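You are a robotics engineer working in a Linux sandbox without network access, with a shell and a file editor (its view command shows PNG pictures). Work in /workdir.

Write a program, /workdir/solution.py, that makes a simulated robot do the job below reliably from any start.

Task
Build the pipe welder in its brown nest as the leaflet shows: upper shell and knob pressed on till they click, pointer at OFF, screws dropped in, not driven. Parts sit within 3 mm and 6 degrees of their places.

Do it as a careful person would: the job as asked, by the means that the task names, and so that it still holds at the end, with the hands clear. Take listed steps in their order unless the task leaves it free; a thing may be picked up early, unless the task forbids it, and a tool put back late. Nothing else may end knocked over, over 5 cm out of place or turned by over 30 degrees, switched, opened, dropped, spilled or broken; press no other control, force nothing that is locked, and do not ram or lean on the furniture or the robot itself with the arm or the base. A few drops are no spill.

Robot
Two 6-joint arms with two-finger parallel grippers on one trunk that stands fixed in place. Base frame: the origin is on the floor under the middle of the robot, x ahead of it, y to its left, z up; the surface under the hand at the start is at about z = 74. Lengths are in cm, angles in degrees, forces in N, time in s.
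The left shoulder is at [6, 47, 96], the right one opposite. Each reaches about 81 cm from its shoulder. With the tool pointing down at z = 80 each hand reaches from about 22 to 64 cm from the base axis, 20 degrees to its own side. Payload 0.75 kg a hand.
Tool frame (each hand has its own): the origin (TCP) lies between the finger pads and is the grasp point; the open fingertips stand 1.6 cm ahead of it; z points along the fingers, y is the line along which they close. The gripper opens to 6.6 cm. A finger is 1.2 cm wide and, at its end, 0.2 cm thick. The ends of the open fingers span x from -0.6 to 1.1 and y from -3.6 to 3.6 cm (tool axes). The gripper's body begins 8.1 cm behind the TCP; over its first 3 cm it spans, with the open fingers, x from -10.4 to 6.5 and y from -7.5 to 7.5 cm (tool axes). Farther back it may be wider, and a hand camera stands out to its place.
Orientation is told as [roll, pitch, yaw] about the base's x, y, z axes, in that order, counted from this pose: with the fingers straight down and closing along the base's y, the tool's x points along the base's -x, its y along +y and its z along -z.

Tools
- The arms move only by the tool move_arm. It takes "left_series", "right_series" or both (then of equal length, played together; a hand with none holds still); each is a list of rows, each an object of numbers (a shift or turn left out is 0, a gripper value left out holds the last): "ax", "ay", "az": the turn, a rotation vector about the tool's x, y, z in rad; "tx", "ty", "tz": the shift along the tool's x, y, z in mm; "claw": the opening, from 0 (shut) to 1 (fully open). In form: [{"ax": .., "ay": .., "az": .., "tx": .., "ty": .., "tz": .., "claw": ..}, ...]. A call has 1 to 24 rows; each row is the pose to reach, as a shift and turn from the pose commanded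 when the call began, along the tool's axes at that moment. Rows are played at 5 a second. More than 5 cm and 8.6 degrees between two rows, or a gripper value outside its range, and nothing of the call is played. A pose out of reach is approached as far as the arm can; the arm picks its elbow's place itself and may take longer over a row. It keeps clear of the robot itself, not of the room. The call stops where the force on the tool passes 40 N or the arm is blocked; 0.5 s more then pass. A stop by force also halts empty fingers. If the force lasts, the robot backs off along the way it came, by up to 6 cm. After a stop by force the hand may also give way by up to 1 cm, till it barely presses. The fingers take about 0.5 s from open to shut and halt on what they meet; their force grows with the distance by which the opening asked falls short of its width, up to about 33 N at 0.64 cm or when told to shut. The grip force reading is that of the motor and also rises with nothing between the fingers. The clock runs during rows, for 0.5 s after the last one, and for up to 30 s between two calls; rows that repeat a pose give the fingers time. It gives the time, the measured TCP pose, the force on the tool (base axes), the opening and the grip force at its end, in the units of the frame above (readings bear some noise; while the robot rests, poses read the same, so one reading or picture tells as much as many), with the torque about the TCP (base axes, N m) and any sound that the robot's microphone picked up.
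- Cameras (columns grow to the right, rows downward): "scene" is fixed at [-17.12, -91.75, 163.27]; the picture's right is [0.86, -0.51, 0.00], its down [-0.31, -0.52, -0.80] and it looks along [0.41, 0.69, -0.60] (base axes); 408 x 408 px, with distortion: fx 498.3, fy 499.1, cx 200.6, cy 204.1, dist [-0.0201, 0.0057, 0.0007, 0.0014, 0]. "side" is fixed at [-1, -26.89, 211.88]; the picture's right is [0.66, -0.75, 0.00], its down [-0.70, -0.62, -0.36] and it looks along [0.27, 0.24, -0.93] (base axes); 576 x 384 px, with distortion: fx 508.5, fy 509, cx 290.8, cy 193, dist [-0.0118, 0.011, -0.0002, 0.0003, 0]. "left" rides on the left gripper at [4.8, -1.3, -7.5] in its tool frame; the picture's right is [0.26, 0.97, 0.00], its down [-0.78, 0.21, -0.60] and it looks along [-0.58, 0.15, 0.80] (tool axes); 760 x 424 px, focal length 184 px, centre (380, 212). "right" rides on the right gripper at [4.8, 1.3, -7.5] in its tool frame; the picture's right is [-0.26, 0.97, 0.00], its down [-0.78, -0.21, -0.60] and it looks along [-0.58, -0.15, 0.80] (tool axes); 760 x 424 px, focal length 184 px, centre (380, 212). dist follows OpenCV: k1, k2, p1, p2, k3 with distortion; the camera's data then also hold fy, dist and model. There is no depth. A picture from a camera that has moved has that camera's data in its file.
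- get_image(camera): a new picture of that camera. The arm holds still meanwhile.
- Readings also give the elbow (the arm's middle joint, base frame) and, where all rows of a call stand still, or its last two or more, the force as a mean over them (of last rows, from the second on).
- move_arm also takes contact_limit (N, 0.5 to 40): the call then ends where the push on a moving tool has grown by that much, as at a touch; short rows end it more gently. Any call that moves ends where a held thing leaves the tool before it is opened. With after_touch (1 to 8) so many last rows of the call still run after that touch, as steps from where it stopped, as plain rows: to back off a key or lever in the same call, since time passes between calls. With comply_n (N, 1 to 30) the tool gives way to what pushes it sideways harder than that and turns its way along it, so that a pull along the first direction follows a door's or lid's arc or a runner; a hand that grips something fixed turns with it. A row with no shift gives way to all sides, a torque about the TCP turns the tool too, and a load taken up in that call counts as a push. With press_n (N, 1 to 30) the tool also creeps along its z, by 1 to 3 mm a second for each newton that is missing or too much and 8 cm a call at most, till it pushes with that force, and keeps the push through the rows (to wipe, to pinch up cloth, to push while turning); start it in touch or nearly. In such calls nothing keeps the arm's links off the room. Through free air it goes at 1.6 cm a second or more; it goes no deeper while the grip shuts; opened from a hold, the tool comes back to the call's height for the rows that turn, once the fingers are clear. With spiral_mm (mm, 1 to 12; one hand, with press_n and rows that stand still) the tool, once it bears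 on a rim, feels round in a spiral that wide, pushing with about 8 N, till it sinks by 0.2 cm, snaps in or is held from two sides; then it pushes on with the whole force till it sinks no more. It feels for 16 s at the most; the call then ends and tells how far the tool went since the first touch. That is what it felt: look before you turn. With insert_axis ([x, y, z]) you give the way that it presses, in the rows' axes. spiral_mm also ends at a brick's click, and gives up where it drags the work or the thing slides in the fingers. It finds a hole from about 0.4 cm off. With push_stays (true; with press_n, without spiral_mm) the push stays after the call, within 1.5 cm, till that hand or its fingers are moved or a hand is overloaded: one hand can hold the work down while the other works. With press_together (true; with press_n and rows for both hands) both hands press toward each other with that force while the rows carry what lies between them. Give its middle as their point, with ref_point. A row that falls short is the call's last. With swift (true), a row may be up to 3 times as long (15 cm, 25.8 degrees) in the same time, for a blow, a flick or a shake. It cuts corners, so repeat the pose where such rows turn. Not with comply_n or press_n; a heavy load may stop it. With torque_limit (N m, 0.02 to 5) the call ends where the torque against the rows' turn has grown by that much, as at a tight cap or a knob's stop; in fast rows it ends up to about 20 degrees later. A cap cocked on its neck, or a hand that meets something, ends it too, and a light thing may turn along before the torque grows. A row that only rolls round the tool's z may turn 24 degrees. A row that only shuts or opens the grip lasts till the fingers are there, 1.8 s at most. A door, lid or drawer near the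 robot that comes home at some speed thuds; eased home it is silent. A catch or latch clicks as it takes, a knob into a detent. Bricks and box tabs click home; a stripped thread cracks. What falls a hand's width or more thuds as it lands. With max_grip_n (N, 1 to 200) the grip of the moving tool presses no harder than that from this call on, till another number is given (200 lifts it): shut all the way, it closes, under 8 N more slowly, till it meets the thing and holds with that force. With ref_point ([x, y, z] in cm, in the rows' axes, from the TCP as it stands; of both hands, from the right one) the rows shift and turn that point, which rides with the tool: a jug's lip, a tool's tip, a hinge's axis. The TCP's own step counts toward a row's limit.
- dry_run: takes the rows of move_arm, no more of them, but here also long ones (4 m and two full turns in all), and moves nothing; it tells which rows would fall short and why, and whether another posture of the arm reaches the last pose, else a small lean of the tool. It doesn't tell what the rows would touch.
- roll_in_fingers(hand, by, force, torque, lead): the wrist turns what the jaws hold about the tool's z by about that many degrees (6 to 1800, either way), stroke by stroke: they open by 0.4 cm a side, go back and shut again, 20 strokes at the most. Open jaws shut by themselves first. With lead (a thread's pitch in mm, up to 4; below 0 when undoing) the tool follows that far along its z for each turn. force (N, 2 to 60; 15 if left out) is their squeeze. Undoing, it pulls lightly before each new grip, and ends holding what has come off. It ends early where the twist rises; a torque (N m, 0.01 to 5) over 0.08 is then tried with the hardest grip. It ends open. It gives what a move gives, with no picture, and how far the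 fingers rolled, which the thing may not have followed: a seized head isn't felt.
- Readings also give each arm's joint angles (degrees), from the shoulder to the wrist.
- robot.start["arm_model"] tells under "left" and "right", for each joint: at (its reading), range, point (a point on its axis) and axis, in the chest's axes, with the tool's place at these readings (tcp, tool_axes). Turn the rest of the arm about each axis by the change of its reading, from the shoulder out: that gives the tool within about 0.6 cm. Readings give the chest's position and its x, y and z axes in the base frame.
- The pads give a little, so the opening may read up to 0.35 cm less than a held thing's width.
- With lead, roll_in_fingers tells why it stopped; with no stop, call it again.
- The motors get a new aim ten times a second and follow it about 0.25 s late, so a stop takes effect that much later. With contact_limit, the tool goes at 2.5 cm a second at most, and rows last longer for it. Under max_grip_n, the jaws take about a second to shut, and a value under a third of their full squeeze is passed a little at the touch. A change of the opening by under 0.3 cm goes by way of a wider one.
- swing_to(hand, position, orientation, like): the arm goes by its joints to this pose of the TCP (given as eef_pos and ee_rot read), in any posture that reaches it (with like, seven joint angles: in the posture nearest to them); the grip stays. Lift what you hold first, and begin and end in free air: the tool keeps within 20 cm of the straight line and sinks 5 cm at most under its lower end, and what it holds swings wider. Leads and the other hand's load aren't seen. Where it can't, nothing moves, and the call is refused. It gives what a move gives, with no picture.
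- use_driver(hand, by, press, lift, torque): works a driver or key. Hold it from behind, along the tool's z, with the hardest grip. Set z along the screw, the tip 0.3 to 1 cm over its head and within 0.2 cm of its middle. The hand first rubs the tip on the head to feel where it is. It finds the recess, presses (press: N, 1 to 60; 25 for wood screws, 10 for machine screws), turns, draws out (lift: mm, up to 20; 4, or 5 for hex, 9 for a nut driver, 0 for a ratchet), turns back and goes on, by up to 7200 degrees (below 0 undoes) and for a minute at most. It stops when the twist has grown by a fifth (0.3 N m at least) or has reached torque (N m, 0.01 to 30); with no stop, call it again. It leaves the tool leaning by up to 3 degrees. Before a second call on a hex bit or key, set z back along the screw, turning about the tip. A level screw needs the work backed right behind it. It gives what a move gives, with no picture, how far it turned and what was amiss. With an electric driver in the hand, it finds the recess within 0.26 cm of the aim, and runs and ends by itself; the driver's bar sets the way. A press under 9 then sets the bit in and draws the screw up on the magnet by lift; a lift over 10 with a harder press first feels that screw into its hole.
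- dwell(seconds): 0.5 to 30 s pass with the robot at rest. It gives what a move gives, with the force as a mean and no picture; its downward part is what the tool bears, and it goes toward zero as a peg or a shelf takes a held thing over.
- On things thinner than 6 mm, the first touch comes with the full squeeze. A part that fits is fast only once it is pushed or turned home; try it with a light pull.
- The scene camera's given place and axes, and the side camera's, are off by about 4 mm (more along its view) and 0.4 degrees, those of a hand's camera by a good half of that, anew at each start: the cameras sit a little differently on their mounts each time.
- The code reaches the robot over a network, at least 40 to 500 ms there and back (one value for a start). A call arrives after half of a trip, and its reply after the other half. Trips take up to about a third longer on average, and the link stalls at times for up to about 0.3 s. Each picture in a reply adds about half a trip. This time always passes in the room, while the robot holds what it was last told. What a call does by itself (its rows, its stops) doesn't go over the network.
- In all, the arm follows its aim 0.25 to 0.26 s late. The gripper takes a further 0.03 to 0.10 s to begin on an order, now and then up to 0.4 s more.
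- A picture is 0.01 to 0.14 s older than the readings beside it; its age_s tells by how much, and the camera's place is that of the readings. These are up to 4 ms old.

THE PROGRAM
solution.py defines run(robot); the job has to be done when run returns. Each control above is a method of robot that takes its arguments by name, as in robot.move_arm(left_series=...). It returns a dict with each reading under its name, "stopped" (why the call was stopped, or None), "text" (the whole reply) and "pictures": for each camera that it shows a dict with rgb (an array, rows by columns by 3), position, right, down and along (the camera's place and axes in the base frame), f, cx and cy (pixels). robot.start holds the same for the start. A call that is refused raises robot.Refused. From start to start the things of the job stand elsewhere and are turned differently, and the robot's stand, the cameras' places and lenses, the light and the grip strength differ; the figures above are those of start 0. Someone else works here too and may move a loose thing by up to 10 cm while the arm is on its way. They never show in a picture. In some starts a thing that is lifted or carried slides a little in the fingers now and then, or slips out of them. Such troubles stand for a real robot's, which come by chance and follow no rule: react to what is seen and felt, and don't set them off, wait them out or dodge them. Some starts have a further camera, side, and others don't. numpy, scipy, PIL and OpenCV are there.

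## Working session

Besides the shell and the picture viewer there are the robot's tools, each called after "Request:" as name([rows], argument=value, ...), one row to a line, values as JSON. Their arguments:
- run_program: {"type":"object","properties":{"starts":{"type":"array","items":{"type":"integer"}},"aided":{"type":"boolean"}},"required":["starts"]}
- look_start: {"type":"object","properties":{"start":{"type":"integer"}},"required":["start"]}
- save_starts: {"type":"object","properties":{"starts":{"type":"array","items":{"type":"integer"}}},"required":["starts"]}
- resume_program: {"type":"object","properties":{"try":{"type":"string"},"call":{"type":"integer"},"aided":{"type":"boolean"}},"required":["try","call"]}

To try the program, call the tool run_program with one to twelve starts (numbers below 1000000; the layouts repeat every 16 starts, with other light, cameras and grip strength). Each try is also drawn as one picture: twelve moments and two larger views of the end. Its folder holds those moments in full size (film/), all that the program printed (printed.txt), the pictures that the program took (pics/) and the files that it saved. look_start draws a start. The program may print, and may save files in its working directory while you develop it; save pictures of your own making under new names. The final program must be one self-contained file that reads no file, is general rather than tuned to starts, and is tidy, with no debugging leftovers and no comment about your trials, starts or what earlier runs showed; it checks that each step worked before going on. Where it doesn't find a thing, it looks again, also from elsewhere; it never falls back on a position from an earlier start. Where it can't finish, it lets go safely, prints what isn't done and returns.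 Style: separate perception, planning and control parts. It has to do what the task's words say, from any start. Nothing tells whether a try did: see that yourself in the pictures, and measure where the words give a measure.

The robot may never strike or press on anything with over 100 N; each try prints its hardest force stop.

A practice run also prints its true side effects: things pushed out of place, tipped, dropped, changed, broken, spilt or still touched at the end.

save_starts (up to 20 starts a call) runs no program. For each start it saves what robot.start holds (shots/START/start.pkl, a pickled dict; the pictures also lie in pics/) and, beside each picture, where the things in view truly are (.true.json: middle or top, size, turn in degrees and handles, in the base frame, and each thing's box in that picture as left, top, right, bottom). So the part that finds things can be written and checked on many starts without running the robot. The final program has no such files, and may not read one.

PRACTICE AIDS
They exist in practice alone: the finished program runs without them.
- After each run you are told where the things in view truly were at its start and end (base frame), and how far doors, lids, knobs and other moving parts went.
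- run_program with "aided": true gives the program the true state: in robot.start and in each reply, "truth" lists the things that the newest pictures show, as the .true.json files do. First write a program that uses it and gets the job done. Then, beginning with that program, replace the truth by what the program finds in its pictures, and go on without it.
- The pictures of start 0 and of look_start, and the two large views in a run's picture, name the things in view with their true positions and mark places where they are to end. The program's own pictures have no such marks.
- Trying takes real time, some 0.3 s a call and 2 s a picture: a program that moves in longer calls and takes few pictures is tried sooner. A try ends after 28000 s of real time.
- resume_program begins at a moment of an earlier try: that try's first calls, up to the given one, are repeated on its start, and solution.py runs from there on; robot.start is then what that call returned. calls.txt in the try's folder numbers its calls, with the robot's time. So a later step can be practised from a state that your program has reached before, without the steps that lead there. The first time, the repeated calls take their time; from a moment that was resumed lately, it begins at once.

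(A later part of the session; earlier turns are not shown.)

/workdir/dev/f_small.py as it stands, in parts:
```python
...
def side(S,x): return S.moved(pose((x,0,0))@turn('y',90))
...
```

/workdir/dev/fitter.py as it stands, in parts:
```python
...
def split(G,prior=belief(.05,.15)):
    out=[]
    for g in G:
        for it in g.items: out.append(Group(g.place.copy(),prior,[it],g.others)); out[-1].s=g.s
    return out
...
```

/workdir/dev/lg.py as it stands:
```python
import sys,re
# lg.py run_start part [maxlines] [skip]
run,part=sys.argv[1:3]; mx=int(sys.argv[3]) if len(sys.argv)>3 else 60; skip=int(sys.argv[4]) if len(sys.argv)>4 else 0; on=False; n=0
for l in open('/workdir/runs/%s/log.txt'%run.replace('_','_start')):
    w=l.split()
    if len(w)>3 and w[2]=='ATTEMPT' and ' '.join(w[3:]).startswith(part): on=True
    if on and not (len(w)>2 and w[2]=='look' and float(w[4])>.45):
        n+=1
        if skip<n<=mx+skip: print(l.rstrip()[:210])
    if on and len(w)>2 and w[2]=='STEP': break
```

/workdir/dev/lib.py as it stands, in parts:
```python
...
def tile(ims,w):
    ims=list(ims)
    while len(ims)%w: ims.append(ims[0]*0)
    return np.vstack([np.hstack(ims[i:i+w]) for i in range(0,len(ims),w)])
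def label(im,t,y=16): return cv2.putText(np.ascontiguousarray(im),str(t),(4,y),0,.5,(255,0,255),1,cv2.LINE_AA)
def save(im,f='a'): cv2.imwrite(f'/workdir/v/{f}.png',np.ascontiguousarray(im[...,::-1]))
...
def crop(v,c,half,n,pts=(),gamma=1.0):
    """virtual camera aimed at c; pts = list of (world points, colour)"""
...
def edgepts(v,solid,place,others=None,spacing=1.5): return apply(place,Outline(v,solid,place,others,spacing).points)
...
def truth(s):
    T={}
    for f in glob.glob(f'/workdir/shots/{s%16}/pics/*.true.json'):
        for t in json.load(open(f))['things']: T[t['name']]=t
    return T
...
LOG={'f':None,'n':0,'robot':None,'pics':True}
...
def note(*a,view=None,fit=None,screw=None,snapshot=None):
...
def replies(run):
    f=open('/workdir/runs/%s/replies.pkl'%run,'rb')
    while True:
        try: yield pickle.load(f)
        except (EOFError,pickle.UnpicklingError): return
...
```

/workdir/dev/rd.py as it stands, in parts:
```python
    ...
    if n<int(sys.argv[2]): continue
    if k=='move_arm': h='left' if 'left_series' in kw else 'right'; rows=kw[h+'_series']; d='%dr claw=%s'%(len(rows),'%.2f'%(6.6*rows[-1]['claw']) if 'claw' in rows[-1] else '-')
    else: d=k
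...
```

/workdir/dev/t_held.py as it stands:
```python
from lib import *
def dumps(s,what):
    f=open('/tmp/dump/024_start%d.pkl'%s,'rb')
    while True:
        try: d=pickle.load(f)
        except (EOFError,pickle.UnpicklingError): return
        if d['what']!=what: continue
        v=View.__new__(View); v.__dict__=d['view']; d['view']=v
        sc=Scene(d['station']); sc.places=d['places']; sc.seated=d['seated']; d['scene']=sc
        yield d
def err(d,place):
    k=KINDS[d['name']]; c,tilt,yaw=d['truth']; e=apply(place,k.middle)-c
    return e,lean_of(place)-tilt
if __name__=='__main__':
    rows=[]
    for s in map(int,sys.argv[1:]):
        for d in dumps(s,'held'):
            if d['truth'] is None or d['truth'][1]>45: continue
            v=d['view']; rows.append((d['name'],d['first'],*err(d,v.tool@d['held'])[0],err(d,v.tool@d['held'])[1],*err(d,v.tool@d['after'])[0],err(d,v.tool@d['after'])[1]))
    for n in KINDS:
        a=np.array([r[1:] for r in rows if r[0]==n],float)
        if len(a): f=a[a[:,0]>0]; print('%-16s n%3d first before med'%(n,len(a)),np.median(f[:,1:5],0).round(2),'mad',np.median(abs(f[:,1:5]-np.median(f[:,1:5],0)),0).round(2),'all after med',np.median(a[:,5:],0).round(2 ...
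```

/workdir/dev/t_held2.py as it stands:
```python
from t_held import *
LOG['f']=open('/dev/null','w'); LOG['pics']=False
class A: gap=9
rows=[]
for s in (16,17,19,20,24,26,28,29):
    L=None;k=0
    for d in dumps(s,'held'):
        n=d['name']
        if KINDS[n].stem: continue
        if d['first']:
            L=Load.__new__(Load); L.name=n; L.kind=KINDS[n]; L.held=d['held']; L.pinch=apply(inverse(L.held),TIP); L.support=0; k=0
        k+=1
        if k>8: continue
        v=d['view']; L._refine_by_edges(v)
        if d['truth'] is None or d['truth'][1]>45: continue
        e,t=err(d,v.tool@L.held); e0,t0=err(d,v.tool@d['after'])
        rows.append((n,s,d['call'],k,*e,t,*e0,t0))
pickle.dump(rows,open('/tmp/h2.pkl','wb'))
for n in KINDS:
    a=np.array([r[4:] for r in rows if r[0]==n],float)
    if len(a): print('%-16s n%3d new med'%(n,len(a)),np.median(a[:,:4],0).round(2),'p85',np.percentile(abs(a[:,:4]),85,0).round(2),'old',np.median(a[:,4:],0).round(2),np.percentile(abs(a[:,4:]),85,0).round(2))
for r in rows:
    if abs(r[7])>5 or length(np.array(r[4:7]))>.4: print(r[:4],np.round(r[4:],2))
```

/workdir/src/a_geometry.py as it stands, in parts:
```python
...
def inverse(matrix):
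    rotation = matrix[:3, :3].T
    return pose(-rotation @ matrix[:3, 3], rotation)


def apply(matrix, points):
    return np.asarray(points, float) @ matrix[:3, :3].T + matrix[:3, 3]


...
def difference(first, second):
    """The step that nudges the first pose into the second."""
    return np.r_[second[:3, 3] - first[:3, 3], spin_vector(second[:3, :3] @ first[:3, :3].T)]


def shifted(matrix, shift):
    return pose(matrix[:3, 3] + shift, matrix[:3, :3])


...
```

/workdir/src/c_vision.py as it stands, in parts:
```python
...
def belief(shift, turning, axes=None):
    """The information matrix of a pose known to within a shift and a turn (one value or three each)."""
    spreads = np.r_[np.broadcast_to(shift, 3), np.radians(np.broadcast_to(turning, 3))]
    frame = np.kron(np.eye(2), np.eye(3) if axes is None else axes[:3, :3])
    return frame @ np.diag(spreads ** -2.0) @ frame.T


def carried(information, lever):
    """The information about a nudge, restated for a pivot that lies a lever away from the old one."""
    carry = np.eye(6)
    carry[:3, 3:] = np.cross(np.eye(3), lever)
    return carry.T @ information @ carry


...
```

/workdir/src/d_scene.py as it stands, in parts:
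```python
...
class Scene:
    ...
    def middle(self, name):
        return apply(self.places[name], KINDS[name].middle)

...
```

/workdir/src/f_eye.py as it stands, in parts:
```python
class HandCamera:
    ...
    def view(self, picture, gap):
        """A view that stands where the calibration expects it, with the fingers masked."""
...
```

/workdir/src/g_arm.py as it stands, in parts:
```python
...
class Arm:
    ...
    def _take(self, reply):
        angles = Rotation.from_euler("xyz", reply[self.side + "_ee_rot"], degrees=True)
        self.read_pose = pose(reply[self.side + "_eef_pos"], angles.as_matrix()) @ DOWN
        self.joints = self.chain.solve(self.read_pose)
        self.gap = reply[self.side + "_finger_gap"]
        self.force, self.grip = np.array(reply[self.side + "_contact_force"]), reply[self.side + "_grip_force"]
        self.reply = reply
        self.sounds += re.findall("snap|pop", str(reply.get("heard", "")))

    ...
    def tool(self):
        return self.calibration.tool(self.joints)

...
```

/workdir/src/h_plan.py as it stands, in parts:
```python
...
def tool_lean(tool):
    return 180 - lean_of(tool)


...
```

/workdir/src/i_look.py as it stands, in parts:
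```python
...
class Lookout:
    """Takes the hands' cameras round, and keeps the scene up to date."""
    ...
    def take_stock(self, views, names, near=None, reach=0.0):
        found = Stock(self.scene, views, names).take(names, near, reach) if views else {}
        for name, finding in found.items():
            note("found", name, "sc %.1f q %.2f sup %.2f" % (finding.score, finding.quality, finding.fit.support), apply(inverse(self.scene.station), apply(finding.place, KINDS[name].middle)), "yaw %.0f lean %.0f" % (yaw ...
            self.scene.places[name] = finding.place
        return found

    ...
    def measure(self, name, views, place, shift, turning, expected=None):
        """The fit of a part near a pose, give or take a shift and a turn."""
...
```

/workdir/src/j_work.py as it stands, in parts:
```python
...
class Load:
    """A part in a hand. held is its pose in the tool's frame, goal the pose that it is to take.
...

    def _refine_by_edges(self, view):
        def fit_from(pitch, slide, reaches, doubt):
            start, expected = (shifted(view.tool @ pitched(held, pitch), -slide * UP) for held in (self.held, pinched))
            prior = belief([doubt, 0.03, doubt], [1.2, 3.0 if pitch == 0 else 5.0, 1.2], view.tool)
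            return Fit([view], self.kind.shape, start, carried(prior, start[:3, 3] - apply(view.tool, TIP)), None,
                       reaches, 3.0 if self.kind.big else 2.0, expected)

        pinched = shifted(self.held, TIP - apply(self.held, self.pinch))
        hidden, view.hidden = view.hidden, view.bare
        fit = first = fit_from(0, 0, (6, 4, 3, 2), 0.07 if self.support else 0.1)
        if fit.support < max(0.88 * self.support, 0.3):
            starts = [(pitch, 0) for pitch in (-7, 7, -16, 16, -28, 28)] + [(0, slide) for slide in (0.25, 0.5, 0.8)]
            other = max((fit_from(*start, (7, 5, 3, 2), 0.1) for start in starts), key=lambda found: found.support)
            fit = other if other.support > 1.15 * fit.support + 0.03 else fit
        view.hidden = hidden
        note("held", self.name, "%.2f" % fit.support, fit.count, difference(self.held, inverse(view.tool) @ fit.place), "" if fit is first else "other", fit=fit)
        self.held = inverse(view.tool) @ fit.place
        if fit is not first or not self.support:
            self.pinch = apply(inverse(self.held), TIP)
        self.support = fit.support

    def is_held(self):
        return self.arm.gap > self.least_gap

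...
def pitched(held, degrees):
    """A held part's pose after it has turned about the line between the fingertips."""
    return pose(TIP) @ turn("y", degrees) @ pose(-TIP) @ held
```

```bash
cd /workdir/dev; SRC=/workdir/bak/src_024 python t_held.py 16 17 19 20 24 26 28 29; cd ..; python dev/lg.py 024_29 rocker 40 | grep -v "measure lower"; python dev/lg.py 024_26 heater 16; python dev/lg.py 024_16 pointer 12
```

```text
lower shell      n 47 first before med [-0.01 -0.03  0.02  0.33] mad [0.03 0.04 0.04 0.34] all after med [0.02 0.01 0.03 0.23] rms [0.04 0.04 0.04 0.45]
red indicator    n 32 first before med [ 0.02 -0.01 -0.    0.24] mad [0.04 0.03 0.03 0.14] all after med [-0.04 -0.07 -0.02  0.33] rms [0.07 0.08 0.05 6.91]
green indicator  n 39 first before med [ 0.01  0.02 -0.01  0.34] mad [0.02 0.03 0.05 0.29] all after med [-0.04 -0.01 -0.02  1.  ] rms [0.11 0.07 0.08 8.57]
lamp keeper      n 25 first before med [ 0.02 -0.   -0.13 -0.26] mad [0.03 0.02 0.03 0.59] all after med [ 0.03  0.   -0.07 -0.31] rms [0.04 0.03 0.07 0.58]
mica shield      n 55 first before med [ 0.04  0.01 -0.01  0.36] mad [0.04 0.04 0.04 0.26] all after med [-0.01  0.    0.   -0.  ] rms [0.08 0.03 0.1  1.95]
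dial thermostat  n 33 first before med [ 0.02  0.01 -0.01  0.32] mad [0.05 0.05 0.04 0.3 ] all after med [ 0.   -0.02  0.01  0.18] rms [0.05 0.04 0.06 1.36]
shaft bush       n 59 first before med [ 0.05 -0.01 -0.08  0.35] mad [0.02 0.02 0.08 0.3 ] all after med [ 0.05 -0.   -0.02  0.13] rms [0.04 0.04 0.08 0.61]
terminal block   n 84 first before med [ 0.   -0.01 -0.03 -0.27] mad [0.05 0.03 0.04 0.36] all after med [-0.    0.01  0.04 -0.13] rms [0.07 0.03 0.12 6.67]
blue capacitor   n105 first before med [ 0.03  0.02 -0.05  0.1 ] mad [0.02 0.03 0.04 0.59] all after med [ 0.04 -0.   -0.05  0.17] rms [0.14 0.04 0.22 6.62]
rocker switch    n 30 first before med [ 0.05  0.   -0.17 -0.47] mad [0.07 0.03 0.06 0.32] all after med [ 0.06  0.03 -0.15 -0.44] rms [0.08 0.06 0.09 1.66]
mains inlet      n 25 first before med [ 0.02  0.01 -0.14  0.02] mad [0.04 0.03 0.08 0.4 ] all after med [ 0.08 -0.02 -0.11 -0.29] rms [0.06 0.06 0.07 2.86]
heater unit      n139 first before med [-0.01 -0.01  0.05  0.4 ] mad [0.06 0.04 0.05 0.38] all after med [-0.04  0.02  0.03 -0.06] rms [0.06 0.06 0.03 0.35]
upper shell      n207 first before med [-0.    0.03  0.02  0.89] mad [0.03 0.04 0.03 0.39] all after med [ 0.02 -0.01  0.   -0.15] rms [0.04 0.03 0.04 0.5 ]
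pointer knob     n  6 first before med [-0.01  0.07  0.03 -0.48] mad [0.02 0.08 0.02 0.4 ] all after med [0.01 0.01 0.03 0.18] rms [0.03 0.17 0.07 0.64]
1586 c764 ATTEMPT rocker switch 0
1597 c768 close rocker switch sc 2.3 q 0.73 sup 0.54 [-0.3 0.5 0.0|-0.1 -0.0 -0.9] lean 0 #170
1597 c768 PLAN rocker switch right 1.82 8 0 True 8.31
1606 c770 measure rocker switch 0.49 166 [0.0 -0.0 -0.0|-0.1 0.0 0.1] #171
1606 c770 shows rocker switch 0.69 of 4.2
1610 c772 grip rocker switch [-0.09 -0.01 -0.02] 1.75 24.90
1612 c774 held rocker switch 0.40 126 [-1.2 0.9 0.4|-0.2 0.7 0.7] #172
1617 c776 held rocker switch 0.43 130 [0.5 0.3 0.6|0.1 0.4 -0.1] #174
1630 c782 TRY rocker switch no (-0.7 0.3 2.1 F3) land (0.1 -0.9 -2.0 F2) (-0.1 -0.7 -2.0 F5) sweep (-1.9 1.2 -1.8 F5) raster (-0.8 0.4 -2.0 F6)
1632 c784 held rocker switch 0.41 129 [0.0 0.0 0.0|0.0 0.0 -0.0] #176
1642 c789 TRY rocker switch no (-0.1 -0.1 1.5 F2) land (-0.2 -0.1 -1.3 F2) (-0.2 0.0 -1.4 F7) sweep (1.9 -1.1 -1.5 F6) raster (-3.3 0.1 -2.0 F6)
1643 c791 held rocker switch 0.44 128 [0.0 0.0 0.0|0.0 0.0 -0.0] #178
1658 c798 TRY rocker switch no (0.1 0.7 2.2 F2) land (-0.2 0.6 -1.0 F3) (-0.9 1.0 -1.2 F3) sweep (-0.2 -0.2 -1.6 F3) raster (-1.8 1.6 -1.4 F6)
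1659 c800 held rocker switch 0.43 128 [-0.0 0.0 -0.0|-0.0 -0.0 -0.0] #180
1669 c805 TRY rocker switch no (0.5 -0.0 2.9 F2) land (0.0 0.4 -0.2 F2) (0.5 0.3 -1.3 F5) sweep (-0.4 -0.0 -1.4 F7) raster (0.2 0.3 -1.5 F5)
1671 c807 held rocker switch 0.41 129 [-0.0 0.0 -0.0|0.0 0.0 -0.0] #182
1682 c812 TRY rocker switch IN (0.5 0.3 2.4 F2) land (0.8 0.1 -1.3 F4) sweep (-1.5 -0.7 -1.7 F4) raster (-0.7 -1.2 -4.0 F2)
1682 c813 held rocker switch 0.40 128 [0.0 0.0 -0.0|0.1 0.0 -0.1] #183
1682 c813 in (-0.6 -1.2 -4.0 F2) 0.50 [-0.12 0.06 0.26]
1686 c816 down (-0.6 -1.0 -8.0 F4)
1690 c820 measure rocker switch 0.54 155 [-1.6 0.1 -0.6|-0.1 -0.6 -1.3] #184
1690 c820 shows rocker switch 0.40 of 4.0
1690 c820 TRUTH rocker switch [-0.17 -0.04 0.00] yaw -1 tilt 0
1690 c820 STEP rocker switch True cpu 179.95
1321 c673 ATTEMPT heater unit 0
1332 c678 close heater unit sc 44.3 q 0.65 sup 0.48 [-0.5 -0.3 0.2|-0.7 0.7 -0.2] lean 1 #156
1332 c678 PLAN heater unit left 5.38 0 0 True 4.15
1337 c680 measure heater unit 0.64 470 [0.1 -0.1 0.1|0.0 -0.0 0.0] #157
1337 c680 shows heater unit 0.50 of 70.5
1343 c683 grip heater unit [-0.05 -0.02 0.08] 5.47 22.10
1345 c685 held heater unit 0.69 482 [0.4 -0.1 -0.2|0.4 0.5 0.1] #158
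1348 c687 measure lower shell 0.39 103 [-0.2 -0.0 0.0|-0.0 -0.0 0.0] #159
1348 c687 held heater unit 0.59 475 [0.0 -0.0 -0.1|0.0 0.2 0.0] #160
1363 c695 TRY heater unit no (-0.4 -1.2 0.1 F-1) land (0.5 0.2 -1.8 F10) sweep (0.7 0.6 -1.7 F8) raster (2.0 2.4 -1.3 F10)
1364 c697 measure lower shell 0.43 83 [0.1 0.1 -0.0|-0.0 -0.0 0.0] #161
1364 c697 held heater unit 0.60 515 [-2.5 -0.1 2.7|0.1 -6.4 -0.1] #162
1379 c705 TRY heater unit no (0.3 -1.5 1.9 F-1) land (0.5 -0.6 -0.8 F9) sweep (0.8 -0.2 -1.1 F9) raster (1.6 0.9 -0.8 F8)
1381 c707 measure lower shell 0.37 86 [-0.0 0.0 -0.0|-0.0 -0.0 -0.0] #163
1381 c707 held heater unit 0.62 516 [-2.0 -0.0 2.8|-0.0 -6.8 0.0] #164
1390 c712 TRY heater unit no (0.5 0.1 2.3 F-1) land (0.7 0.3 -0.3 F6) sweep (1.2 1.6 -0.8 F8) raster (1.3 2.0 -0.2 F8)
1509 c772 ATTEMPT pointer knob 0
1517 c776 close pointer knob sc 2.0 q 0.58 sup 0.49 [0.1 -0.1 0.0|-0.1 -0.0 0.2] lean 0 #182
1517 c776 PLAN pointer knob right 0.56 0 0 True 2.28
1527 c779 measure pointer knob 0.46 195 [-0.2 0.1 -0.0|0.1 -0.0 -0.2] #183
1527 c779 shows pointer knob 0.80 of 5.4
1536 c784 grip pointer knob [-0.27 0.21 -0.12] 0.49 23.40
1538 c786 held pointer knob 0.28 94 [-7.6 0.1 -0.7|0.1 -22.0 0.2] #184
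1538 c786 MISHAP the pointer knob has turned in the fingers
1538 c786 ATTEMPT pointer knob 1
1562 c796 close pointer knob sc 2.5 q 0.67 sup 0.53 [-0.0 -2.6 -9.1|0.5 -0.0 4.4] lean 0 #185
1562 c796 PLAN pointer knob right 0.56 0 0 True 2.08
1567 c798 measure pointer knob 0.46 194 [0.3 0.3 -0.0|-0.1 -0.0 -0.5] #186
```

```bash
cd /workdir/dev; python - <<'EOF'
from lib import *
for n in list(KINDS)[:14]:
    o=[]
    for s in (0,1,2,3,4,5):
        t=truth(s).get(n)
        if t: o.append((t['centre'][2],t['foot_top_z'],t['size'],t['tilt']))
    print(n,KINDS[n].middle.round(2),(KINDS[n].high-KINDS[n].low).round(2),o[:3])
EOF
cd ..; grep -h "TRUTH" runs/024_start*/log.txt | grep -E "rocker|inlet|keeper|bush" | cut -d' ' -f4- | sort
```

```text
lower shell [-0.04  0.02  0.94] [14.01 11.06  1.89] [(74.9, [74.0, 75.9], [14.1, 11.1, 1.9], 0), (74.9, [74.0, 75.9], [14.1, 11.1, 1.9], 0), (74.9, [74.0, 75.9], [14.1, 11.1, 1.9], 0)]
red indicator [0.   0.   1.44] [0.67 0.67 2.89] [(76.2, [74.8, 77.7], [0.7, 0.7, 2.9], 0), (76.2, [74.8, 77.7], [0.7, 0.7, 2.9], 0), (76.2, [74.8, 77.7], [0.7, 0.7, 2.9], 0)]
green indicator [0.   0.   1.44] [0.67 0.67 2.89] [(76.2, [74.8, 77.7], [0.7, 0.7, 2.9], 0), (76.2, [74.8, 77.7], [0.7, 0.7, 2.9], 0), (76.2, [74.8, 77.7], [0.7, 0.7, 2.9], 0)]
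lamp keeper [0.  0.  0.6] [1.2  2.6  1.19] [(74.6, [74.0, 75.2], [1.2, 2.6, 1.2], 0), (74.6, [74.0, 75.2], [1.2, 2.6, 1.2], 0), (74.6, [74.0, 75.2], [1.2, 2.6, 1.2], 0)]
mica shield [0.  0.  1.4] [0.19 3.16 2.79] [(76.0, [74.6, 77.4], [0.2, 3.2, 2.8], 0), (76.0, [74.6, 77.4], [0.2, 3.2, 2.8], 0), (76.0, [74.6, 77.4], [0.2, 3.2, 2.8], 0)]
dial thermostat [0.  0.  2.1] [1.98 2.96 4.2 ] [(76.1, [74.0, 78.2], [2.0, 3.0, 4.2], 0), (76.1, [74.0, 78.2], [2.0, 3.0, 4.2], 0), (76.7, [74.6, 78.8], [2.0, 3.0, 4.2], 0)]
shaft bush [0.  0.  0.6] [1.4  1.4  1.19] [(74.6, [74.0, 75.2], [1.4, 1.4, 1.2], 0), (75.2, [74.6, 75.8], [1.4, 1.4, 1.2], 0), (74.6, [74.0, 75.2], [1.4, 1.4, 1.2], 0)]
terminal block [0.   0.   0.99] [1.57 2.18 1.98] [(75.0, [74.0, 76.0], [1.6, 2.2, 2.0], 0), (75.0, [74.0, 76.0], [1.6, 2.2, 2.0], 0), (75.0, [74.0, 76.0], [1.6, 2.2, 2.0], 0)]
blue capacitor [0.   0.   0.98] [0.76 1.76 1.97] [(75.0, [74.0, 76.0], [0.8, 1.8, 2.0], 0), (74.4, [74.0, 74.8], [0.8, 1.8, 2.0], 90), (75.0, [74.0, 76.0], [0.8, 1.8, 2.0], 0)]
rocker switch [0.01 0.   0.75] [1.82 2.07 1.5 ] [(74.8, [74.0, 75.5], [1.9, 2.1, 1.6], 0), (74.8, [74.0, 75.5], [1.9, 2.1, 1.6], 0), (74.8, [74.0, 75.5], [1.9, 2.1, 1.6], 0)]
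mains inlet [0.02 0.   0.75] [1.49 2.07 1.5 ] [(74.8, [74.0, 75.5], [1.5, 2.1, 1.6], 0), (75.4, [74.6, 76.1], [1.5, 2.1, 1.6], 0), (74.8, [74.0, 75.5], [1.5, 2.1, 1.6], 0)]
heater unit [0.02 0.   1.76] [17.02  5.38  3.51] [(75.8, [74.0, 77.6], [17.1, 5.5, 3.6], 0), (75.8, [74.0, 77.6], [17.1, 5.5, 3.6], 0), (75.8, [74.0, 77.6], [17.1, 5.5, 3.6], 0)]
upper shell [-0.04  0.02  0.96] [14.01 11.06  1.92] [(74.9, [74.0, 75.9], [14.1, 11.1, 1.9], 0), (74.9, [74.0, 75.9], [14.1, 11.1, 1.9], 0), (74.9, [74.0, 75.9], [14.1, 11.1, 1.9], 0)]
pointer knob [0.  0.  0.8] [2.6 2.6 1.6] [(75.4, [74.6, 76.2], [2.6, 2.6, 1.6], 0), (75.4, [74.6, 76.2], [2.6, 2.6, 1.6], 0), (75.4, [74.6, 76.2], [2.6, 2.6, 1.6], 0)]
lamp keeper [-0.06 0.04 0.01] yaw -1 tilt 4 
lamp keeper [-0.08 0.06 0.00] yaw 0 tilt 4 
lamp keeper [0.01 -0.01 0.02] yaw -2 tilt 4 
lamp keeper [0.01 -0.16 -0.90] yaw -1 tilt 0 
lamp keeper [0.03 0.03 0.00] yaw 0 tilt 0 
lamp keeper [0.04 0.01 0.01] yaw -1 tilt 4 
lamp keeper [0.05 0.05 0.00] yaw -1 tilt 0 
lamp keeper [0.07 0.05 0.01] yaw -1 tilt 4 
mains inlet [-0.08 -0.03 0.02] yaw 4 tilt 0 
mains inlet [-0.08 0.00 0.03] yaw 1 tilt 0 
mains inlet [-0.12 -0.03 -1.20] yaw -1 tilt 0 
mains inlet [0.01 -0.01 0.04] yaw 0 tilt 0 
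mains inlet [0.02 -0.03 0.05] yaw -1 tilt 0 
mains inlet [0.09 0.00 0.04] yaw 0 tilt 0 
mains inlet [2.32 11.44 -2.22] yaw 102 tilt 0 
rocker switch [-0.02 -0.03 0.00] yaw 0 tilt 0 
rocker switch [-0.03 0.03 0.04] yaw -1 tilt 0 
rocker switch [-0.04 -0.15 0.03] yaw -1 tilt 0 
rocker switch [-0.05 -0.19 -1.20] yaw 0 tilt 0 
rocker switch [-0.14 -0.06 -0.00] yaw 0 tilt 0 
rocker switch [-0.17 -0.04 0.00] yaw -1 tilt 0 
rocker switch [-17.38 -18.48 -1.95] yaw 1 tilt 90 
rocker switch [0.01 0.29 -1.20] yaw 0 tilt 0 
shaft bush [-0.01 -0.07 -0.36] yaw 7 tilt 0 
shaft bush [-0.02 -0.07 0.03] yaw 3 tilt 0 
shaft bush [-0.02 -0.07 0.04] yaw 1 tilt 0 
shaft bush [-0.06 -0.00 0.04] yaw 7 tilt 180 
shaft bush [-0.30 -0.01 0.75] yaw -5 tilt 15 
shaft bush [-1.15 1.38 0.14] yaw 0 tilt 69 
shaft bush [-2.63 -2.98 -1.83] yaw -6 tilt 0 
shaft bush [0.02 -0.06 0.03] yaw 6 tilt 0 
```

```bash
cd /workdir/dev; cat > t_pz.py <<'EOF'
from t_held import *
LOG['f']=open('/dev/null','w'); LOG['pics']=False; O={}
for s in (16,17,19,20,24,26,28,29):
    H=[d for d in dumps(s,'held') if d['first']]
    for d in dumps(s,'pick'):
        n=d['name']
        if not d['truth'] or KINDS[n].screw or d['truth'][1]>3: continue
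        h=next((h for h in H if h['name']==n and 0<h['call']-d['call']<10),None)
        if not h or not h['truth']: continue
        K=Lookout.__new__(Lookout); K.scene=d['scene']; p=d['places'][n]
        f=K.measure(n,[d['view']],p,[.2,.2,.028],[.7,.7,2.4])
        O.setdefault(n,[]).append('%.0f,%.0f>%.0f(%.0f)'%(100*err(d,p)[0][2],100*err(d,f.place)[0][2],100*err(h,h['view'].tool@h['held'])[0][2],100*(apply(inverse(h['held']),TIP)[2]-apply(h['grasp'],TIP)[2])))
for n,o in O.items(): print(n[:8],*o[:12])
EOF
python t_pz.py
```

```text
lower sh 6,5>-1(-1) 3,3>9(-16) -2,0>1(-6) 6,7>10(11) 3,4>-3(-9) 5,5>2(3) 5,6>-6(-8) 6,6>4(34) 3,4>-3(3) 7,11>7(3) 5,5>19(5) 6,5>1(7)
red indi 4,5>-3(4) 4,5>3(2) 4,5>-0(-6) 4,4>8(-10) 4,4>2(-0) 4,5>-0(2) 4,4>-0(6) 4,5>-5(-5)
green in 4,5>-4(2) -5,-5>-3(10) -5,-5>-9(-8) 4,4>5(-8) 4,4>10(-2) 4,4>-3(-17) 4,4>5(-5) 2,2>4(-4) 4,4>-4(-14) 4,4>-1(-8) 4,5>6(-5)
lamp kee -1,-1>-15(1) -0,-0>-9(-7) -1,-1>-33(-6) -1,-1>-15(-8) -0,-1>-6(44) -0,-0>-12(-7) -1,-1>-15(1) 5,5>5(-11)
mica shi -1,-0>-1(-10) -1,-0>-9(-23) -1,-0>2(1) -1,-1>7(-5) -1,-1>-5(3) -1,-0>2(0) -1,-1>-5(0) -1,-0>-0(5) -3,-3>-7(7)
dial the -0,-0>6(-9) -0,0>3(-7) -0,-0>2(24) -0,-0>-1(-8) -0,-0>-8(2) 0,0>-1(7) -0,-0>-12(-8) 0,0>-2(1)
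shaft bu -0,-0>-39(15) -1,-1>5(-3) -0,-0>-30(-44) -1,-1>-5(3) -1,-1>-11(3) -0,-0>1(-5) -1,-1>-14(-4)
terminal -1,-0>2(6) -1,-1>-13(20) -1,-0>-3(10) -1,-1>-5(-12) -1,-1>6(4) -1,-1>-8(4) 0,0>-2(-32) -1,-1>-3(-11) -1,-1>-5(-7) -1,-1>1(8) -1,-1>-9(7) -1,-1>5(-13)
blue cap -2,-2>-17(3) -2,-2>1(-2) -2,-2>-6(-15) -2,-2>1(-17) -2,-2>-5(8) -2,-2>0(4) -2,-2>-5(3) -2,-2>-5(1) -2,-2>-15(6) -2,-2>-6(-6) -2,-2>1(9) -2,-2>-8(10)
rocker s -5,-5>-10(5) -5,-5>-34(-3) -6,-6>-12(-1) -6,-5>-27(-3) -5,-5>-19(40) -5,-5>-41(10) -5,-5>-16(5) -6,-6>-8(2) -4,-5>-23(2)
mains in -5,-5>-20(26) -5,-5>-8(3) -5,-5>-29(-2) -5,-5>-27(5) -5,-5>-5(1)
heater u -3,-0>-13(22) 3,3>8(-13) 7,8>1(-8) 3,6>1(3) 9,10>5(5) 6,7>9(-8) 8,9>-9(-1) 6,8>-4(-5) 0,3>-17(-3) -1,-3>12(15) 1,4>5(4) 1,4>-4(2)
upper sh 5,4>2(-6) 4,2>0(0) 5,4>0(5) 5,3>-2(-4) 5,4>-7(6) 5,2>2(6) 61,61>40(3) 61,61>39(-4) 72,72>54(-3) 5,2>1(-3) 60,60>37(-0) 5,2>3(-14)
pointer  0,-0>15(12) -0,-0>3(-8) -1,-1>1(-12) -0,-1>-8(0) -0,-1>4(-2) 0,-0>3(3)
```

```bash
cd /workdir/dev; cat > t_pz2.py <<'EOF'
from t_held import *
for s in (16,17,19,20,24,26,28,29):
    rep=[r for r in replies('024_start%d'%s) if r[2] is not None]
    P=list(dumps(s,'pick'))
    for h in dumps(s,'held'):
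        n=h['name']
        if not h['first'] or not h['truth'] or n[:4] not in ('rock','lamp','shaf','main'): continue
        d=[d for d in P if d['name']==n and 0<h['call']-d['call']<10]
        if not d or not d[-1]['truth'] or d[-1]['truth'][1]>3: continue
        d=d[-1]; c=h['call']; side='left' if 'left_series' in rep[c-1][1] else 'right'
        z=[rep[k][2][side+'_eef_pos'][2] for k in (d['call'],c-3,c-2,c)]
        tz=lambda v:apply(v.tool,TIP)[2]
        print(s,c,n[:6],side[0],'err %.2f'%err(h,h['view'].tool@h['held'])[0][2],'close dz %.2f'%(z[2]-z[1]),'read lift %.2f true %.2f'%(z[3]-z[2],h['truth'][0][2]-d['truth'][0][2]),'read look-look %.2f cam %.2f'%(z[3]-z[0],h['view'].tool[2,3]-d['view'].tool[2,3]),'F',[rep[k][2][side+'_contact_force'][2] for k in (c-3,c-2)],'lean %.0f'%tool_lean(h['view'].tool) if 1 else '','tries',c-d['call']-3)
EOF
python t_pz2.py
```

```text
Traceback (most recent call last):
  File "/workdir/dev/t_pz2.py", line 11, in <module>
    z=[rep[k][2][side+'_eef_pos'][2] for k in (d['call'],c-3,c-2,c)]
       ~~~~~~~~~^^^^^^^^^^^^^^^^^
KeyError: 'right_eef_pos'
```

```bash
cd /workdir/dev; sed -i "s/z=\[rep\[k\]\[2\]\[side+'_eef_pos'\]\[2\] for k in (d\['call'\],c-3,c-2,c)\]/z=[rep[k][2][side+'_eef_pos'][2] for k in (d['call']-1,c-3,c-2,c-1)]/" t_pz2.py; python t_pz2.py
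```

```text
16 365 lamp k r err -0.15 close dz -0.02 read lift 3.44 true 3.60 read look-look 1.80 cam 1.83 F [2.5, 2.7] lean 8 tries 3
16 474 shaft  r err -0.39 close dz -0.01 read lift 3.34 true 3.70 read look-look 2.42 cam 2.40 F [3.2, 1.5] lean 1 tries 4
16 626 rocker r err -0.10 close dz 0.00 read lift 3.53 true 3.60 read look-look 2.33 cam 2.35 F [1.8, 1.7] lean 0 tries 4
16 657 mains  r err -0.20 close dz -0.04 read lift 2.56 true 2.70 read look-look 1.94 cam 1.96 F [2.2, 1.5] lean 30 tries 4
17 189 lamp k r err -0.09 close dz -0.01 read lift 3.49 true 3.60 read look-look 1.99 cam 2.02 F [2.4, 2.9] lean 1 tries 3
17 324 shaft  r err 0.05 close dz 0.03 read lift 3.49 true 3.50 read look-look 2.26 cam 2.29 F [3.0, 1.7] lean 1 tries 2
17 464 rocker r err -0.34 close dz -0.35 read lift 3.38 true 3.40 read look-look 1.60 cam 1.68 F [2.6, 1.4] lean 9 tries 2
17 501 mains  r err -0.08 close dz -0.03 read lift 3.30 true 3.30 read look-look 1.74 cam 1.75 F [2.3, 1.9] lean 0 tries 2
19 282 lamp k l err -0.33 close dz -0.04 read lift 3.41 true 3.70 read look-look 1.37 cam 1.37 F [1.5, 1.3] lean 1 tries 3
19 384 shaft  l err -0.30 close dz 0.00 read lift 3.15 true 3.50 read look-look 1.67 cam 1.71 F [9.0, 8.7] lean 1 tries 4
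19 548 rocker r err -0.12 close dz 0.02 read lift 2.93 true 2.90 read look-look 1.44 cam 1.35 F [2.1, 3.0] lean 31 tries 4
20 242 lamp k r err -0.15 close dz -0.02 read lift 3.46 true 3.60 read look-look 2.08 cam 2.10 F [2.1, 1.2] lean 1 tries 2
20 345 shaft  r err -0.05 close dz -0.01 read lift 3.41 true 3.50 read look-look 2.19 cam 2.25 F [2.3, 1.1] lean 0 tries 3
20 606 rocker r err -0.27 close dz -0.01 read lift 2.93 true 3.20 read look-look 1.58 cam 1.61 F [3.7, 3.4] lean 51 tries 4
24 311 lamp k r err -0.06 close dz 0.00 read lift 3.75 true 3.80 read look-look 2.86 cam 2.85 F [2.4, 1.0] lean 0 tries 4
24 382 shaft  r err -0.11 close dz 0.01 read lift 3.36 true 3.50 read look-look 1.75 cam 1.77 F [2.4, 2.1] lean 0 tries 2
24 496 shaft  r err 0.01 close dz -0.02 read lift 3.41 true 3.40 read look-look 1.67 cam 1.70 F [3.1, 1.3] lean 1 tries 3
24 1447 mains  r err -0.29 close dz -0.01 read lift 3.42 true 3.60 read look-look 1.85 cam 1.81 F [2.1, 1.6] lean 0 tries 1
26 290 lamp k r err -0.12 close dz -0.03 read lift 2.70 true 2.80 read look-look 1.20 cam 1.23 F [5.1, 4.2] lean 31 tries 2
26 512 rocker r err -0.19 close dz -0.08 read lift 3.24 true 3.30 read look-look 2.57 cam 2.57 F [3.1, 3.2] lean 16 tries 4
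26 529 rocker r err -0.41 close dz -0.04 read lift 3.39 true 3.80 read look-look 2.53 cam 2.60 F [2.3, 1.9] lean 1 tries 3
26 599 rocker r err -0.16 close dz 0.01 read lift 3.14 true 3.30 read look-look 2.26 cam 2.30 F [2.7, 1.9] lean 8 tries 3
26 637 mains  r err -0.27 close dz -0.01 read lift 3.40 true 3.60 read look-look 2.23 cam 2.21 F [2.9, 1.3] lean 1 tries 4
28 187 lamp k r err -0.15 close dz -0.05 read lift 3.46 true 3.50 read look-look 1.80 cam 1.74 F [2.1, 3.1] lean 17 tries 3
28 276 shaft  r err -0.14 close dz 0.00 read lift 3.47 true 3.60 read look-look 1.97 cam 1.97 F [2.4, 2.5] lean 0 tries 3
28 498 rocker r err -0.08 close dz -0.01 read lift 3.61 true 3.60 read look-look 2.38 cam 2.36 F [2.2, 1.6] lean 1 tries 2
28 567 mains  r err -0.05 close dz -0.05 read lift 3.48 true 3.40 read look-look 1.83 cam 1.81 F [1.9, 1.9] lean 0 tries 4
29 277 lamp k r err 0.05 close dz 0.00 read lift 3.28 true 3.30 read look-look 1.22 cam 1.25 F [2.8, 1.8] lean 17 tries 4
29 774 rocker r err -0.23 close dz -0.06 read lift 3.38 true 3.50 read look-look 2.02 cam 2.02 F [2.1, 2.9] lean 8 tries 1
```

```bash
cd /workdir; python - <<'EOF'
def cut(f,a,b,new):
    s=open('src/'+f).read(); i=s.index(a); j=s.index(b,i) if b else len(s); open('src/'+f,'w').write(s[:i]+new+s[j:])
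cut('j_work.py','    def _refine_by_edges(self','    def is_held(self','''    def _refine_by_edges(self, view):
        def fit_from(held, pitch, slide, doubt):
            start, expected = (view.tool @ shifted(pitched(each, pitch), slide) for each in (self.held, held))
            prior = belief([doubt, 0.03, doubt], [1.2, 45 * doubt, 1.2], view.tool)
            return Fit([view], self.kind.shape, start, carried(prior, start[:3, 3] - apply(view.tool, TIP)), None,
                       (6, 4, 3, 2), 3.0 if self.kind.big else 2.0, expected)

        hidden, view.hidden = view.hidden, view.bare
        pinched = shifted(self.held, TIP - apply(self.held, self.pinch))
        fit = first = fit_from(pinched, 0, np.zeros(3), 0.07 if self.support else 0.12)
        if fit.support < max(0.92 * self.support, 0.3) or not self.support:
            starts = [(pitch, (0, 0, 0)) for pitch in (0, -7, 7, -16, 16, -28, 28)] + [
                (0, (x, 0, z)) for x, z in ((0, -0.3), (0, -0.6), (0, 0.35), (0, 0.7), (0.45, 0), (-0.45, 0))]
            other = max((fit_from(self.held, *start, 0.12) for start in starts), key=lambda found: found.support)
            fit = other if other.support > fit.support * (1.06 if self.kind.big else GAIN) + 0.02 else fit
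        view.hidden = hidden
        note("held", self.name, "%.2f" % fit.support, fit.count, difference(self.held, inverse(view.tool) @ fit.place), "" if fit is first else "other %.2f" % first.support, fit=fit)
        self.held = inverse(view.tool) @ fit.place
        if fit is not first or not self.support:
            self.pinch = apply(inverse(self.held), TIP)
        self.support = max(fit.support, 0.95 * self.support)

''')
EOF
cd dev; sed -i "s/^class A: gap=9/import lib; lib.GAIN=float(sys.argv[1])/" t_held2.py; (python t_held2.py 1.1 > /tmp/o1 & python t_held2.py 1.2 > /tmp/o2; wait); cut -c1-150 /tmp/o1 | grep -v "capacitor', 24"; echo; cut -c1-90 /tmp/o2 | grep -v "capacitor', 24"
```

```text
lower shell      n 47 new med [0.02 0.01 0.03 0.25] p85 [0.06 0.06 0.07 0.57] old [0.02 0.01 0.03 0.23] [0.06 0.06 0.08 0.59]
lamp keeper      n 25 new med [ 0.04  0.01 -0.08 -0.19] p85 [0.09 0.05 0.13 1.06] old [ 0.03  0.   -0.07 -0.31] [0.08 0.05 0.12 0.67]
mica shield      n 49 new med [0.01 0.01 0.01 0.07] p85 [0.06 0.04 0.1  1.01] old [0.   0.01 0.   0.06] [0.08 0.04 0.1  1.56]
dial thermostat  n 33 new med [-0.   -0.02 -0.01  0.24] p85 [0.07 0.06 0.08 0.92] old [ 0.   -0.02  0.01  0.18] [0.09 0.06 0.09 0.96]
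shaft bush       n 32 new med [ 0.04  0.01 -0.02  0.25] p85 [0.09 0.06 0.12 0.78] old [ 0.05  0.01 -0.02  0.34] [0.08 0.07 0.14 0.87]
terminal block   n 68 new med [0.   0.01 0.01 0.22] p85 [0.11 0.04 0.15 4.85] old [ 0.01  0.01  0.   -0.1 ] [0.11 0.04 0.15 2.46]
blue capacitor   n 77 new med [ 0.03  0.01 -0.04 -0.12] p85 [0.16 0.06 0.24 7.  ] old [ 0.03  0.01 -0.05  0.23] [0.15 0.05 0.3  5.33]
rocker switch    n 30 new med [ 0.1   0.03 -0.15  0.63] p85 [0.16 0.32 0.69 3.06] old [ 0.06  0.03 -0.15 -0.44] [0.13 0.09 0.23 1.11]
mains inlet      n 25 new med [ 0.08 -0.02 -0.1  -0.14] p85 [0.14 0.07 0.22 1.57] old [ 0.08 -0.02 -0.11 -0.29] [0.15 0.07 0.21 5.64]
heater unit      n138 new med [-0.04  0.02  0.03 -0.03] p85 [0.09 0.07 0.07 0.51] old [-0.04  0.02  0.03 -0.05] [0.09 0.07 0.07 0.49]
upper shell      n136 new med [ 0.02 -0.    0.   -0.04] p85 [0.06 0.05 0.06 0.72] old [ 0.02 -0.    0.01 -0.1 ] [0.07 0.05 0.05 0.73]
pointer knob     n  6 new med [0.01 0.04 0.02 1.43] p85 [0.04 0.17 0.1  7.51] old [0.01 0.01 0.03 0.18] [0.05 0.16 0.11 0.91]
('terminal block', 16, 504, 2) [ 0.21  0.02 -0.37  3.21  0.07  0.03 -0.09  4.07]
('terminal block', 16, 533, 7) [ 0.15 -0.01  0.3  31.52  0.19 -0.    0.26 31.45]
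('terminal block', 16, 535, 8) [ 0.14  0.02  0.2  60.29  0.03  0.04  0.29 32.93]
('pointer knob', 16, 786, 1) [-0.01  0.46  0.15 11.18 -0.01  0.44  0.17  1.26]
('dial thermostat', 17, 260, 2) [ 0.04 -0.05 -0.08  6.76  0.03 -0.05 -0.07  6.91]
('blue capacitor', 20, 511, 1) [ 0.03 -0.01 -0.04 14.86  0.05 -0.   -0.05  0.39]
('blue capacitor', 20, 520, 3) [ 0.13  0.03  0.08 18.79  0.12  0.03  0.12 30.95]
('blue capacitor', 20, 568, 6) [-0.02  0.01 -0.1   8.82 -0.05  0.02 -0.02  6.65]
('blue capacitor', 20, 573, 7) [-0.01  0.   -0.42 -7.13 -0.13  0.02 -0.01  4.01]
('terminal block', 28, 336, 4) [ 0.11 -0.05 -0.11  6.62  0.11 -0.05 -0.02  0.75]
('terminal block', 28, 343, 5) [ 0.18 -0.04 -0.04 38.5   0.12 -0.05  0.13  0.56]
('terminal block', 28, 345, 6) [ 0.06  0.02 -0.04 11.3   0.08  0.02  0.16  0.4 ]
('terminal block', 28, 351, 7) [ 0.05  0.01 -0.07 10.21  0.09  0.01  0.15 -2.23]
('terminal block', 28, 359, 8) [-0.14  0.03  0.05  7.51  0.12  0.03  0.08 -7.72]
('blue capacitor', 28, 467, 2) [ 0.14 -0.06 -0.73 -0.12 -0.05 -0.06 -0.08 -1.43]
('blue capacitor', 28, 473, 3) [ 0.13 -0.04 -0.66 -2.36 -0.04 -0.02 -0.01 -0.73]
('blue capacitor', 28, 479, 4) [ 0.19  0.01 -0.63  2.14 -0.05  0.03 -0.    0.  ]
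('pointer knob', 28, 1845, 1) [ 0.03  0.07  0.04  6.29  0.02 -0.    0.09 -0.51]
('terminal block', 29, 569, 3) [ -0.15   0.02  -0.47 -16.66  -0.01   0.    -0.19  -4.39]
('terminal block', 29, 571, 4) [ -0.29  -0.02   0.1  -12.03   0.01  -0.03  -0.17  -4.38]
('terminal block', 29, 681, 4) [-0.11 -0.01  0.48  7.93  0.04 -0.03 -0.07  0.84]
('blue capacitor', 29, 723, 2) [-0.29  0.49 -0.26 20.   -0.05  0.06  0.01 -2.76]
('rocker switch', 29, 776, 2) [ 0.13  0.38 -0.67  2.57  0.03  0.14 -0.14 -0.73]
('rocker switch', 29, 784, 3) [ 0.15  0.31 -0.72  3.03  0.06  0.06 -0.19 -0.83]
('rocker switch', 29, 791, 4) [ 0.15  0.33 -0.71  2.2   0.06  0.08 -0.18 -1.37]
('rocker switch', 29, 800, 5) [ 0.08  0.36 -0.71  3.23 -0.01  0.11 -0.18 -0.57]
('rocker switch', 29, 807, 6) [ 0.12  0.32 -0.76  2.79  0.03  0.07 -0.22 -0.85]
('rocker switch', 29, 813, 7) [ 0.14  0.34 -0.71  3.07  0.05  0.09 -0.18 -0.56]

lower shell      n 47 new med [0.02 0.01 0.03 0.25] p85 [0.06 0.06 0.07 0.57] old [0.02 0.
lamp keeper      n 25 new med [ 0.04  0.01 -0.08 -0.19] p85 [0.09 0.05 0.13 1.06] old [ 0.
mica shield      n 49 new med [0.01 0.01 0.01 0.02] p85 [0.06 0.04 0.1  1.09] old [0.   0.
dial thermostat  n 33 new med [-0.   -0.02 -0.01  0.24] p85 [0.07 0.06 0.07 0.92] old [ 0.
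shaft bush       n 32 new med [ 0.04  0.01 -0.02  0.25] p85 [0.09 0.06 0.12 0.78] old [ 0.
terminal block   n 68 new med [ 0.01  0.   -0.    0.07] p85 [0.11 0.04 0.11 2.45] old [ 0.
blue capacitor   n 77 new med [ 0.04  0.01 -0.04  0.07] p85 [0.13 0.05 0.17 7.69] old [ 0.
rocker switch    n 30 new med [ 0.1   0.03 -0.15  0.28] p85 [0.15 0.32 0.69 2.71] old [ 0.
mains inlet      n 25 new med [ 0.08 -0.02 -0.1  -0.14] p85 [0.14 0.07 0.22 1.57] old [ 0.
heater unit      n138 new med [-0.04  0.02  0.03 -0.03] p85 [0.09 0.07 0.07 0.51] old [-0.
upper shell      n136 new med [ 0.02 -0.    0.   -0.04] p85 [0.06 0.05 0.06 0.72] old [ 0.
pointer knob     n  6 new med [0.01 0.04 0.02 1.43] p85 [0.04 0.17 0.1  7.51] old [0.01 0.
('terminal block', 16, 504, 2) [ 0.21  0.02 -0.37  3.21  0.07  0.03 -0.09  4.07]
('pointer knob', 16, 786, 1) [-0.01  0.46  0.15 11.18 -0.01  0.44  0.17  1.26]
('blue capacitor', 20, 511, 1) [ 0.03 -0.01 -0.04 14.86  0.05 -0.   -0.05  0.39]
('blue capacitor', 20, 520, 3) [ 0.13  0.03  0.08 18.79  0.12  0.03  0.12 30.95]
('terminal block', 28, 343, 5) [ 0.51 -0.04  0.31  6.62  0.12 -0.05  0.13  0.56]
('terminal block', 28, 345, 6) [ 0.32  0.02  0.31 -0.97  0.08  0.02  0.16  0.4 ]
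('terminal block', 28, 351, 7) [ 0.47  0.01  0.25  7.78  0.09  0.01  0.15 -2.23]
('terminal block', 28, 359, 8) [ 0.92  0.05  0.49  9.06  0.12  0.03  0.08 -7.72]
('pointer knob', 28, 1845, 1) [ 0.03  0.07  0.04  6.29  0.02 -0.    0.09 -0.51]
('terminal block', 29, 569, 3) [ -0.15   0.02  -0.47 -16.66  -0.01   0.    -0.19  -4.39]
('terminal block', 29, 571, 4) [ -0.29  -0.02   0.1  -12.03   0.01  -0.03  -0.17  -4.38]
('rocker switch', 29, 776, 2) [ 0.13  0.38 -0.67  2.57  0.03  0.14 -0.14 -0.73]
('rocker switch', 29, 784, 3) [ 0.15  0.31 -0.72  3.03  0.06  0.06 -0.19 -0.83]
('rocker switch', 29, 791, 4) [ 0.15  0.33 -0.71  2.2   0.06  0.08 -0.18 -1.37]
('rocker switch', 29, 800, 5) [ 0.08  0.36 -0.71  3.23 -0.01  0.11 -0.18 -0.57]
('rocker switch', 29, 807, 6) [ 0.12  0.32 -0.76  2.79  0.03  0.07 -0.22 -0.85]
('rocker switch', 29, 813, 7) [ 0.14  0.34 -0.71  3.07  0.05  0.09 -0.18 -0.56]
```

```bash
cd /workdir/dev; cat > t_held3.py <<'EOF'
from t_held import *
import lib; lib.GAIN=1.2
LOG['f']=open('/dev/null','w'); LOG['pics']=False
want=[tuple(map(int,a.split(':'))) for a in sys.argv[1:]]; ims=[]
for s in sorted({w[0] for w in want}):
    for d in dumps(s,'held'):
        n=d['name']
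        if not any(w[0]==s and -70<d['call']-w[1]<=0 for w in want) or KINDS[n].stem: continue
        if d['first']:
            L=Load.__new__(Load); L.name=n; L.kind=KINDS[n]; L.held=d['held']; L.pinch=apply(inverse(L.held),TIP); L.support=0
        if 'L' not in dir() or L.name!=n: continue
        v=d['view']; h0=L.held; L._refine_by_edges(v)
        if (s,d['call']) in want:
            v.hidden=v.bare; c=apply(v.tool@h0,L.kind.middle)
            ims+=[label(crop(v,c,2.2,300,[],.6),'%d:%d'%(s,d['call'])),crop(v,c,2.2,300,[(edgepts(v,L.kind.shape,v.tool@h0),(255,0,0)),(edgepts(v,L.kind.shape,v.tool@L.held),(0,255,255))],.6)]
save(tile(ims,4))
EOF
python t_held3.py 20:511 29:776 16:504 28:343 28:1845 29:569
```

```text
(no output)
```

View /workdir/v/a.png

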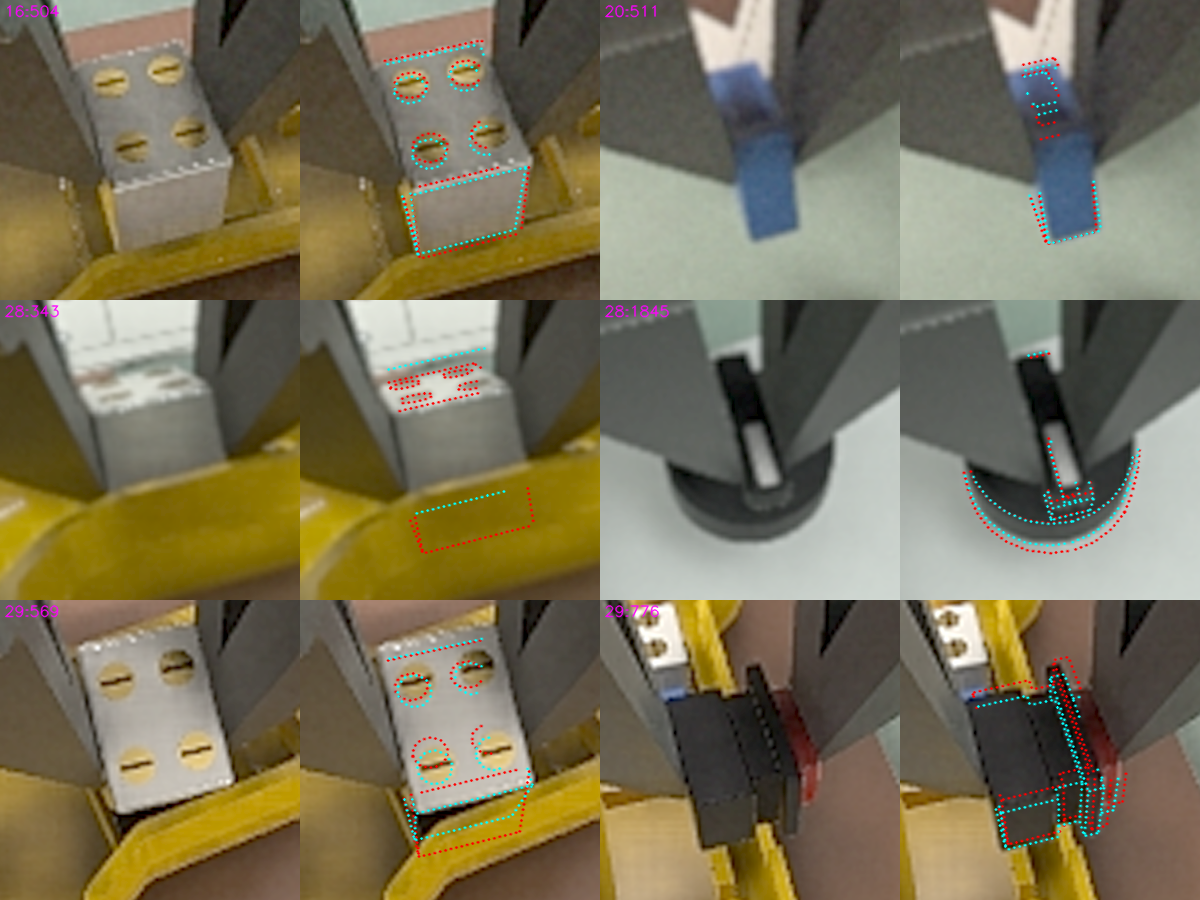

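```bash
cd /workdir/dev; cat > t_held4.py <<'EOF'
from t_held import *
ims=[]
for n in sys.argv[1:]:
  k=KINDS[n]
  for s in (16,17,28,29,26,24):
    for d in dumps(s,'held'):
        if d['name']!=n or not d['first'] or not d['truth']: continue
        v=d['view']; v.hidden=v.bare; p=v.tool@d['held']; p=shifted(p,-err(d,p)[0]); c=apply(p,k.middle)
        ims+=[label(crop(v,c,1.9,300,[],.5),'%d:%d'%(s,d['call'])),crop(v,c,1.9,300,[(edgepts(v,k.shape,p),(0,255,255))],.5)]; break
save(tile(ims[:16],4))
EOF
python t_held4.py "rocker switch" "mains inlet"
```

```text
(no output)
```

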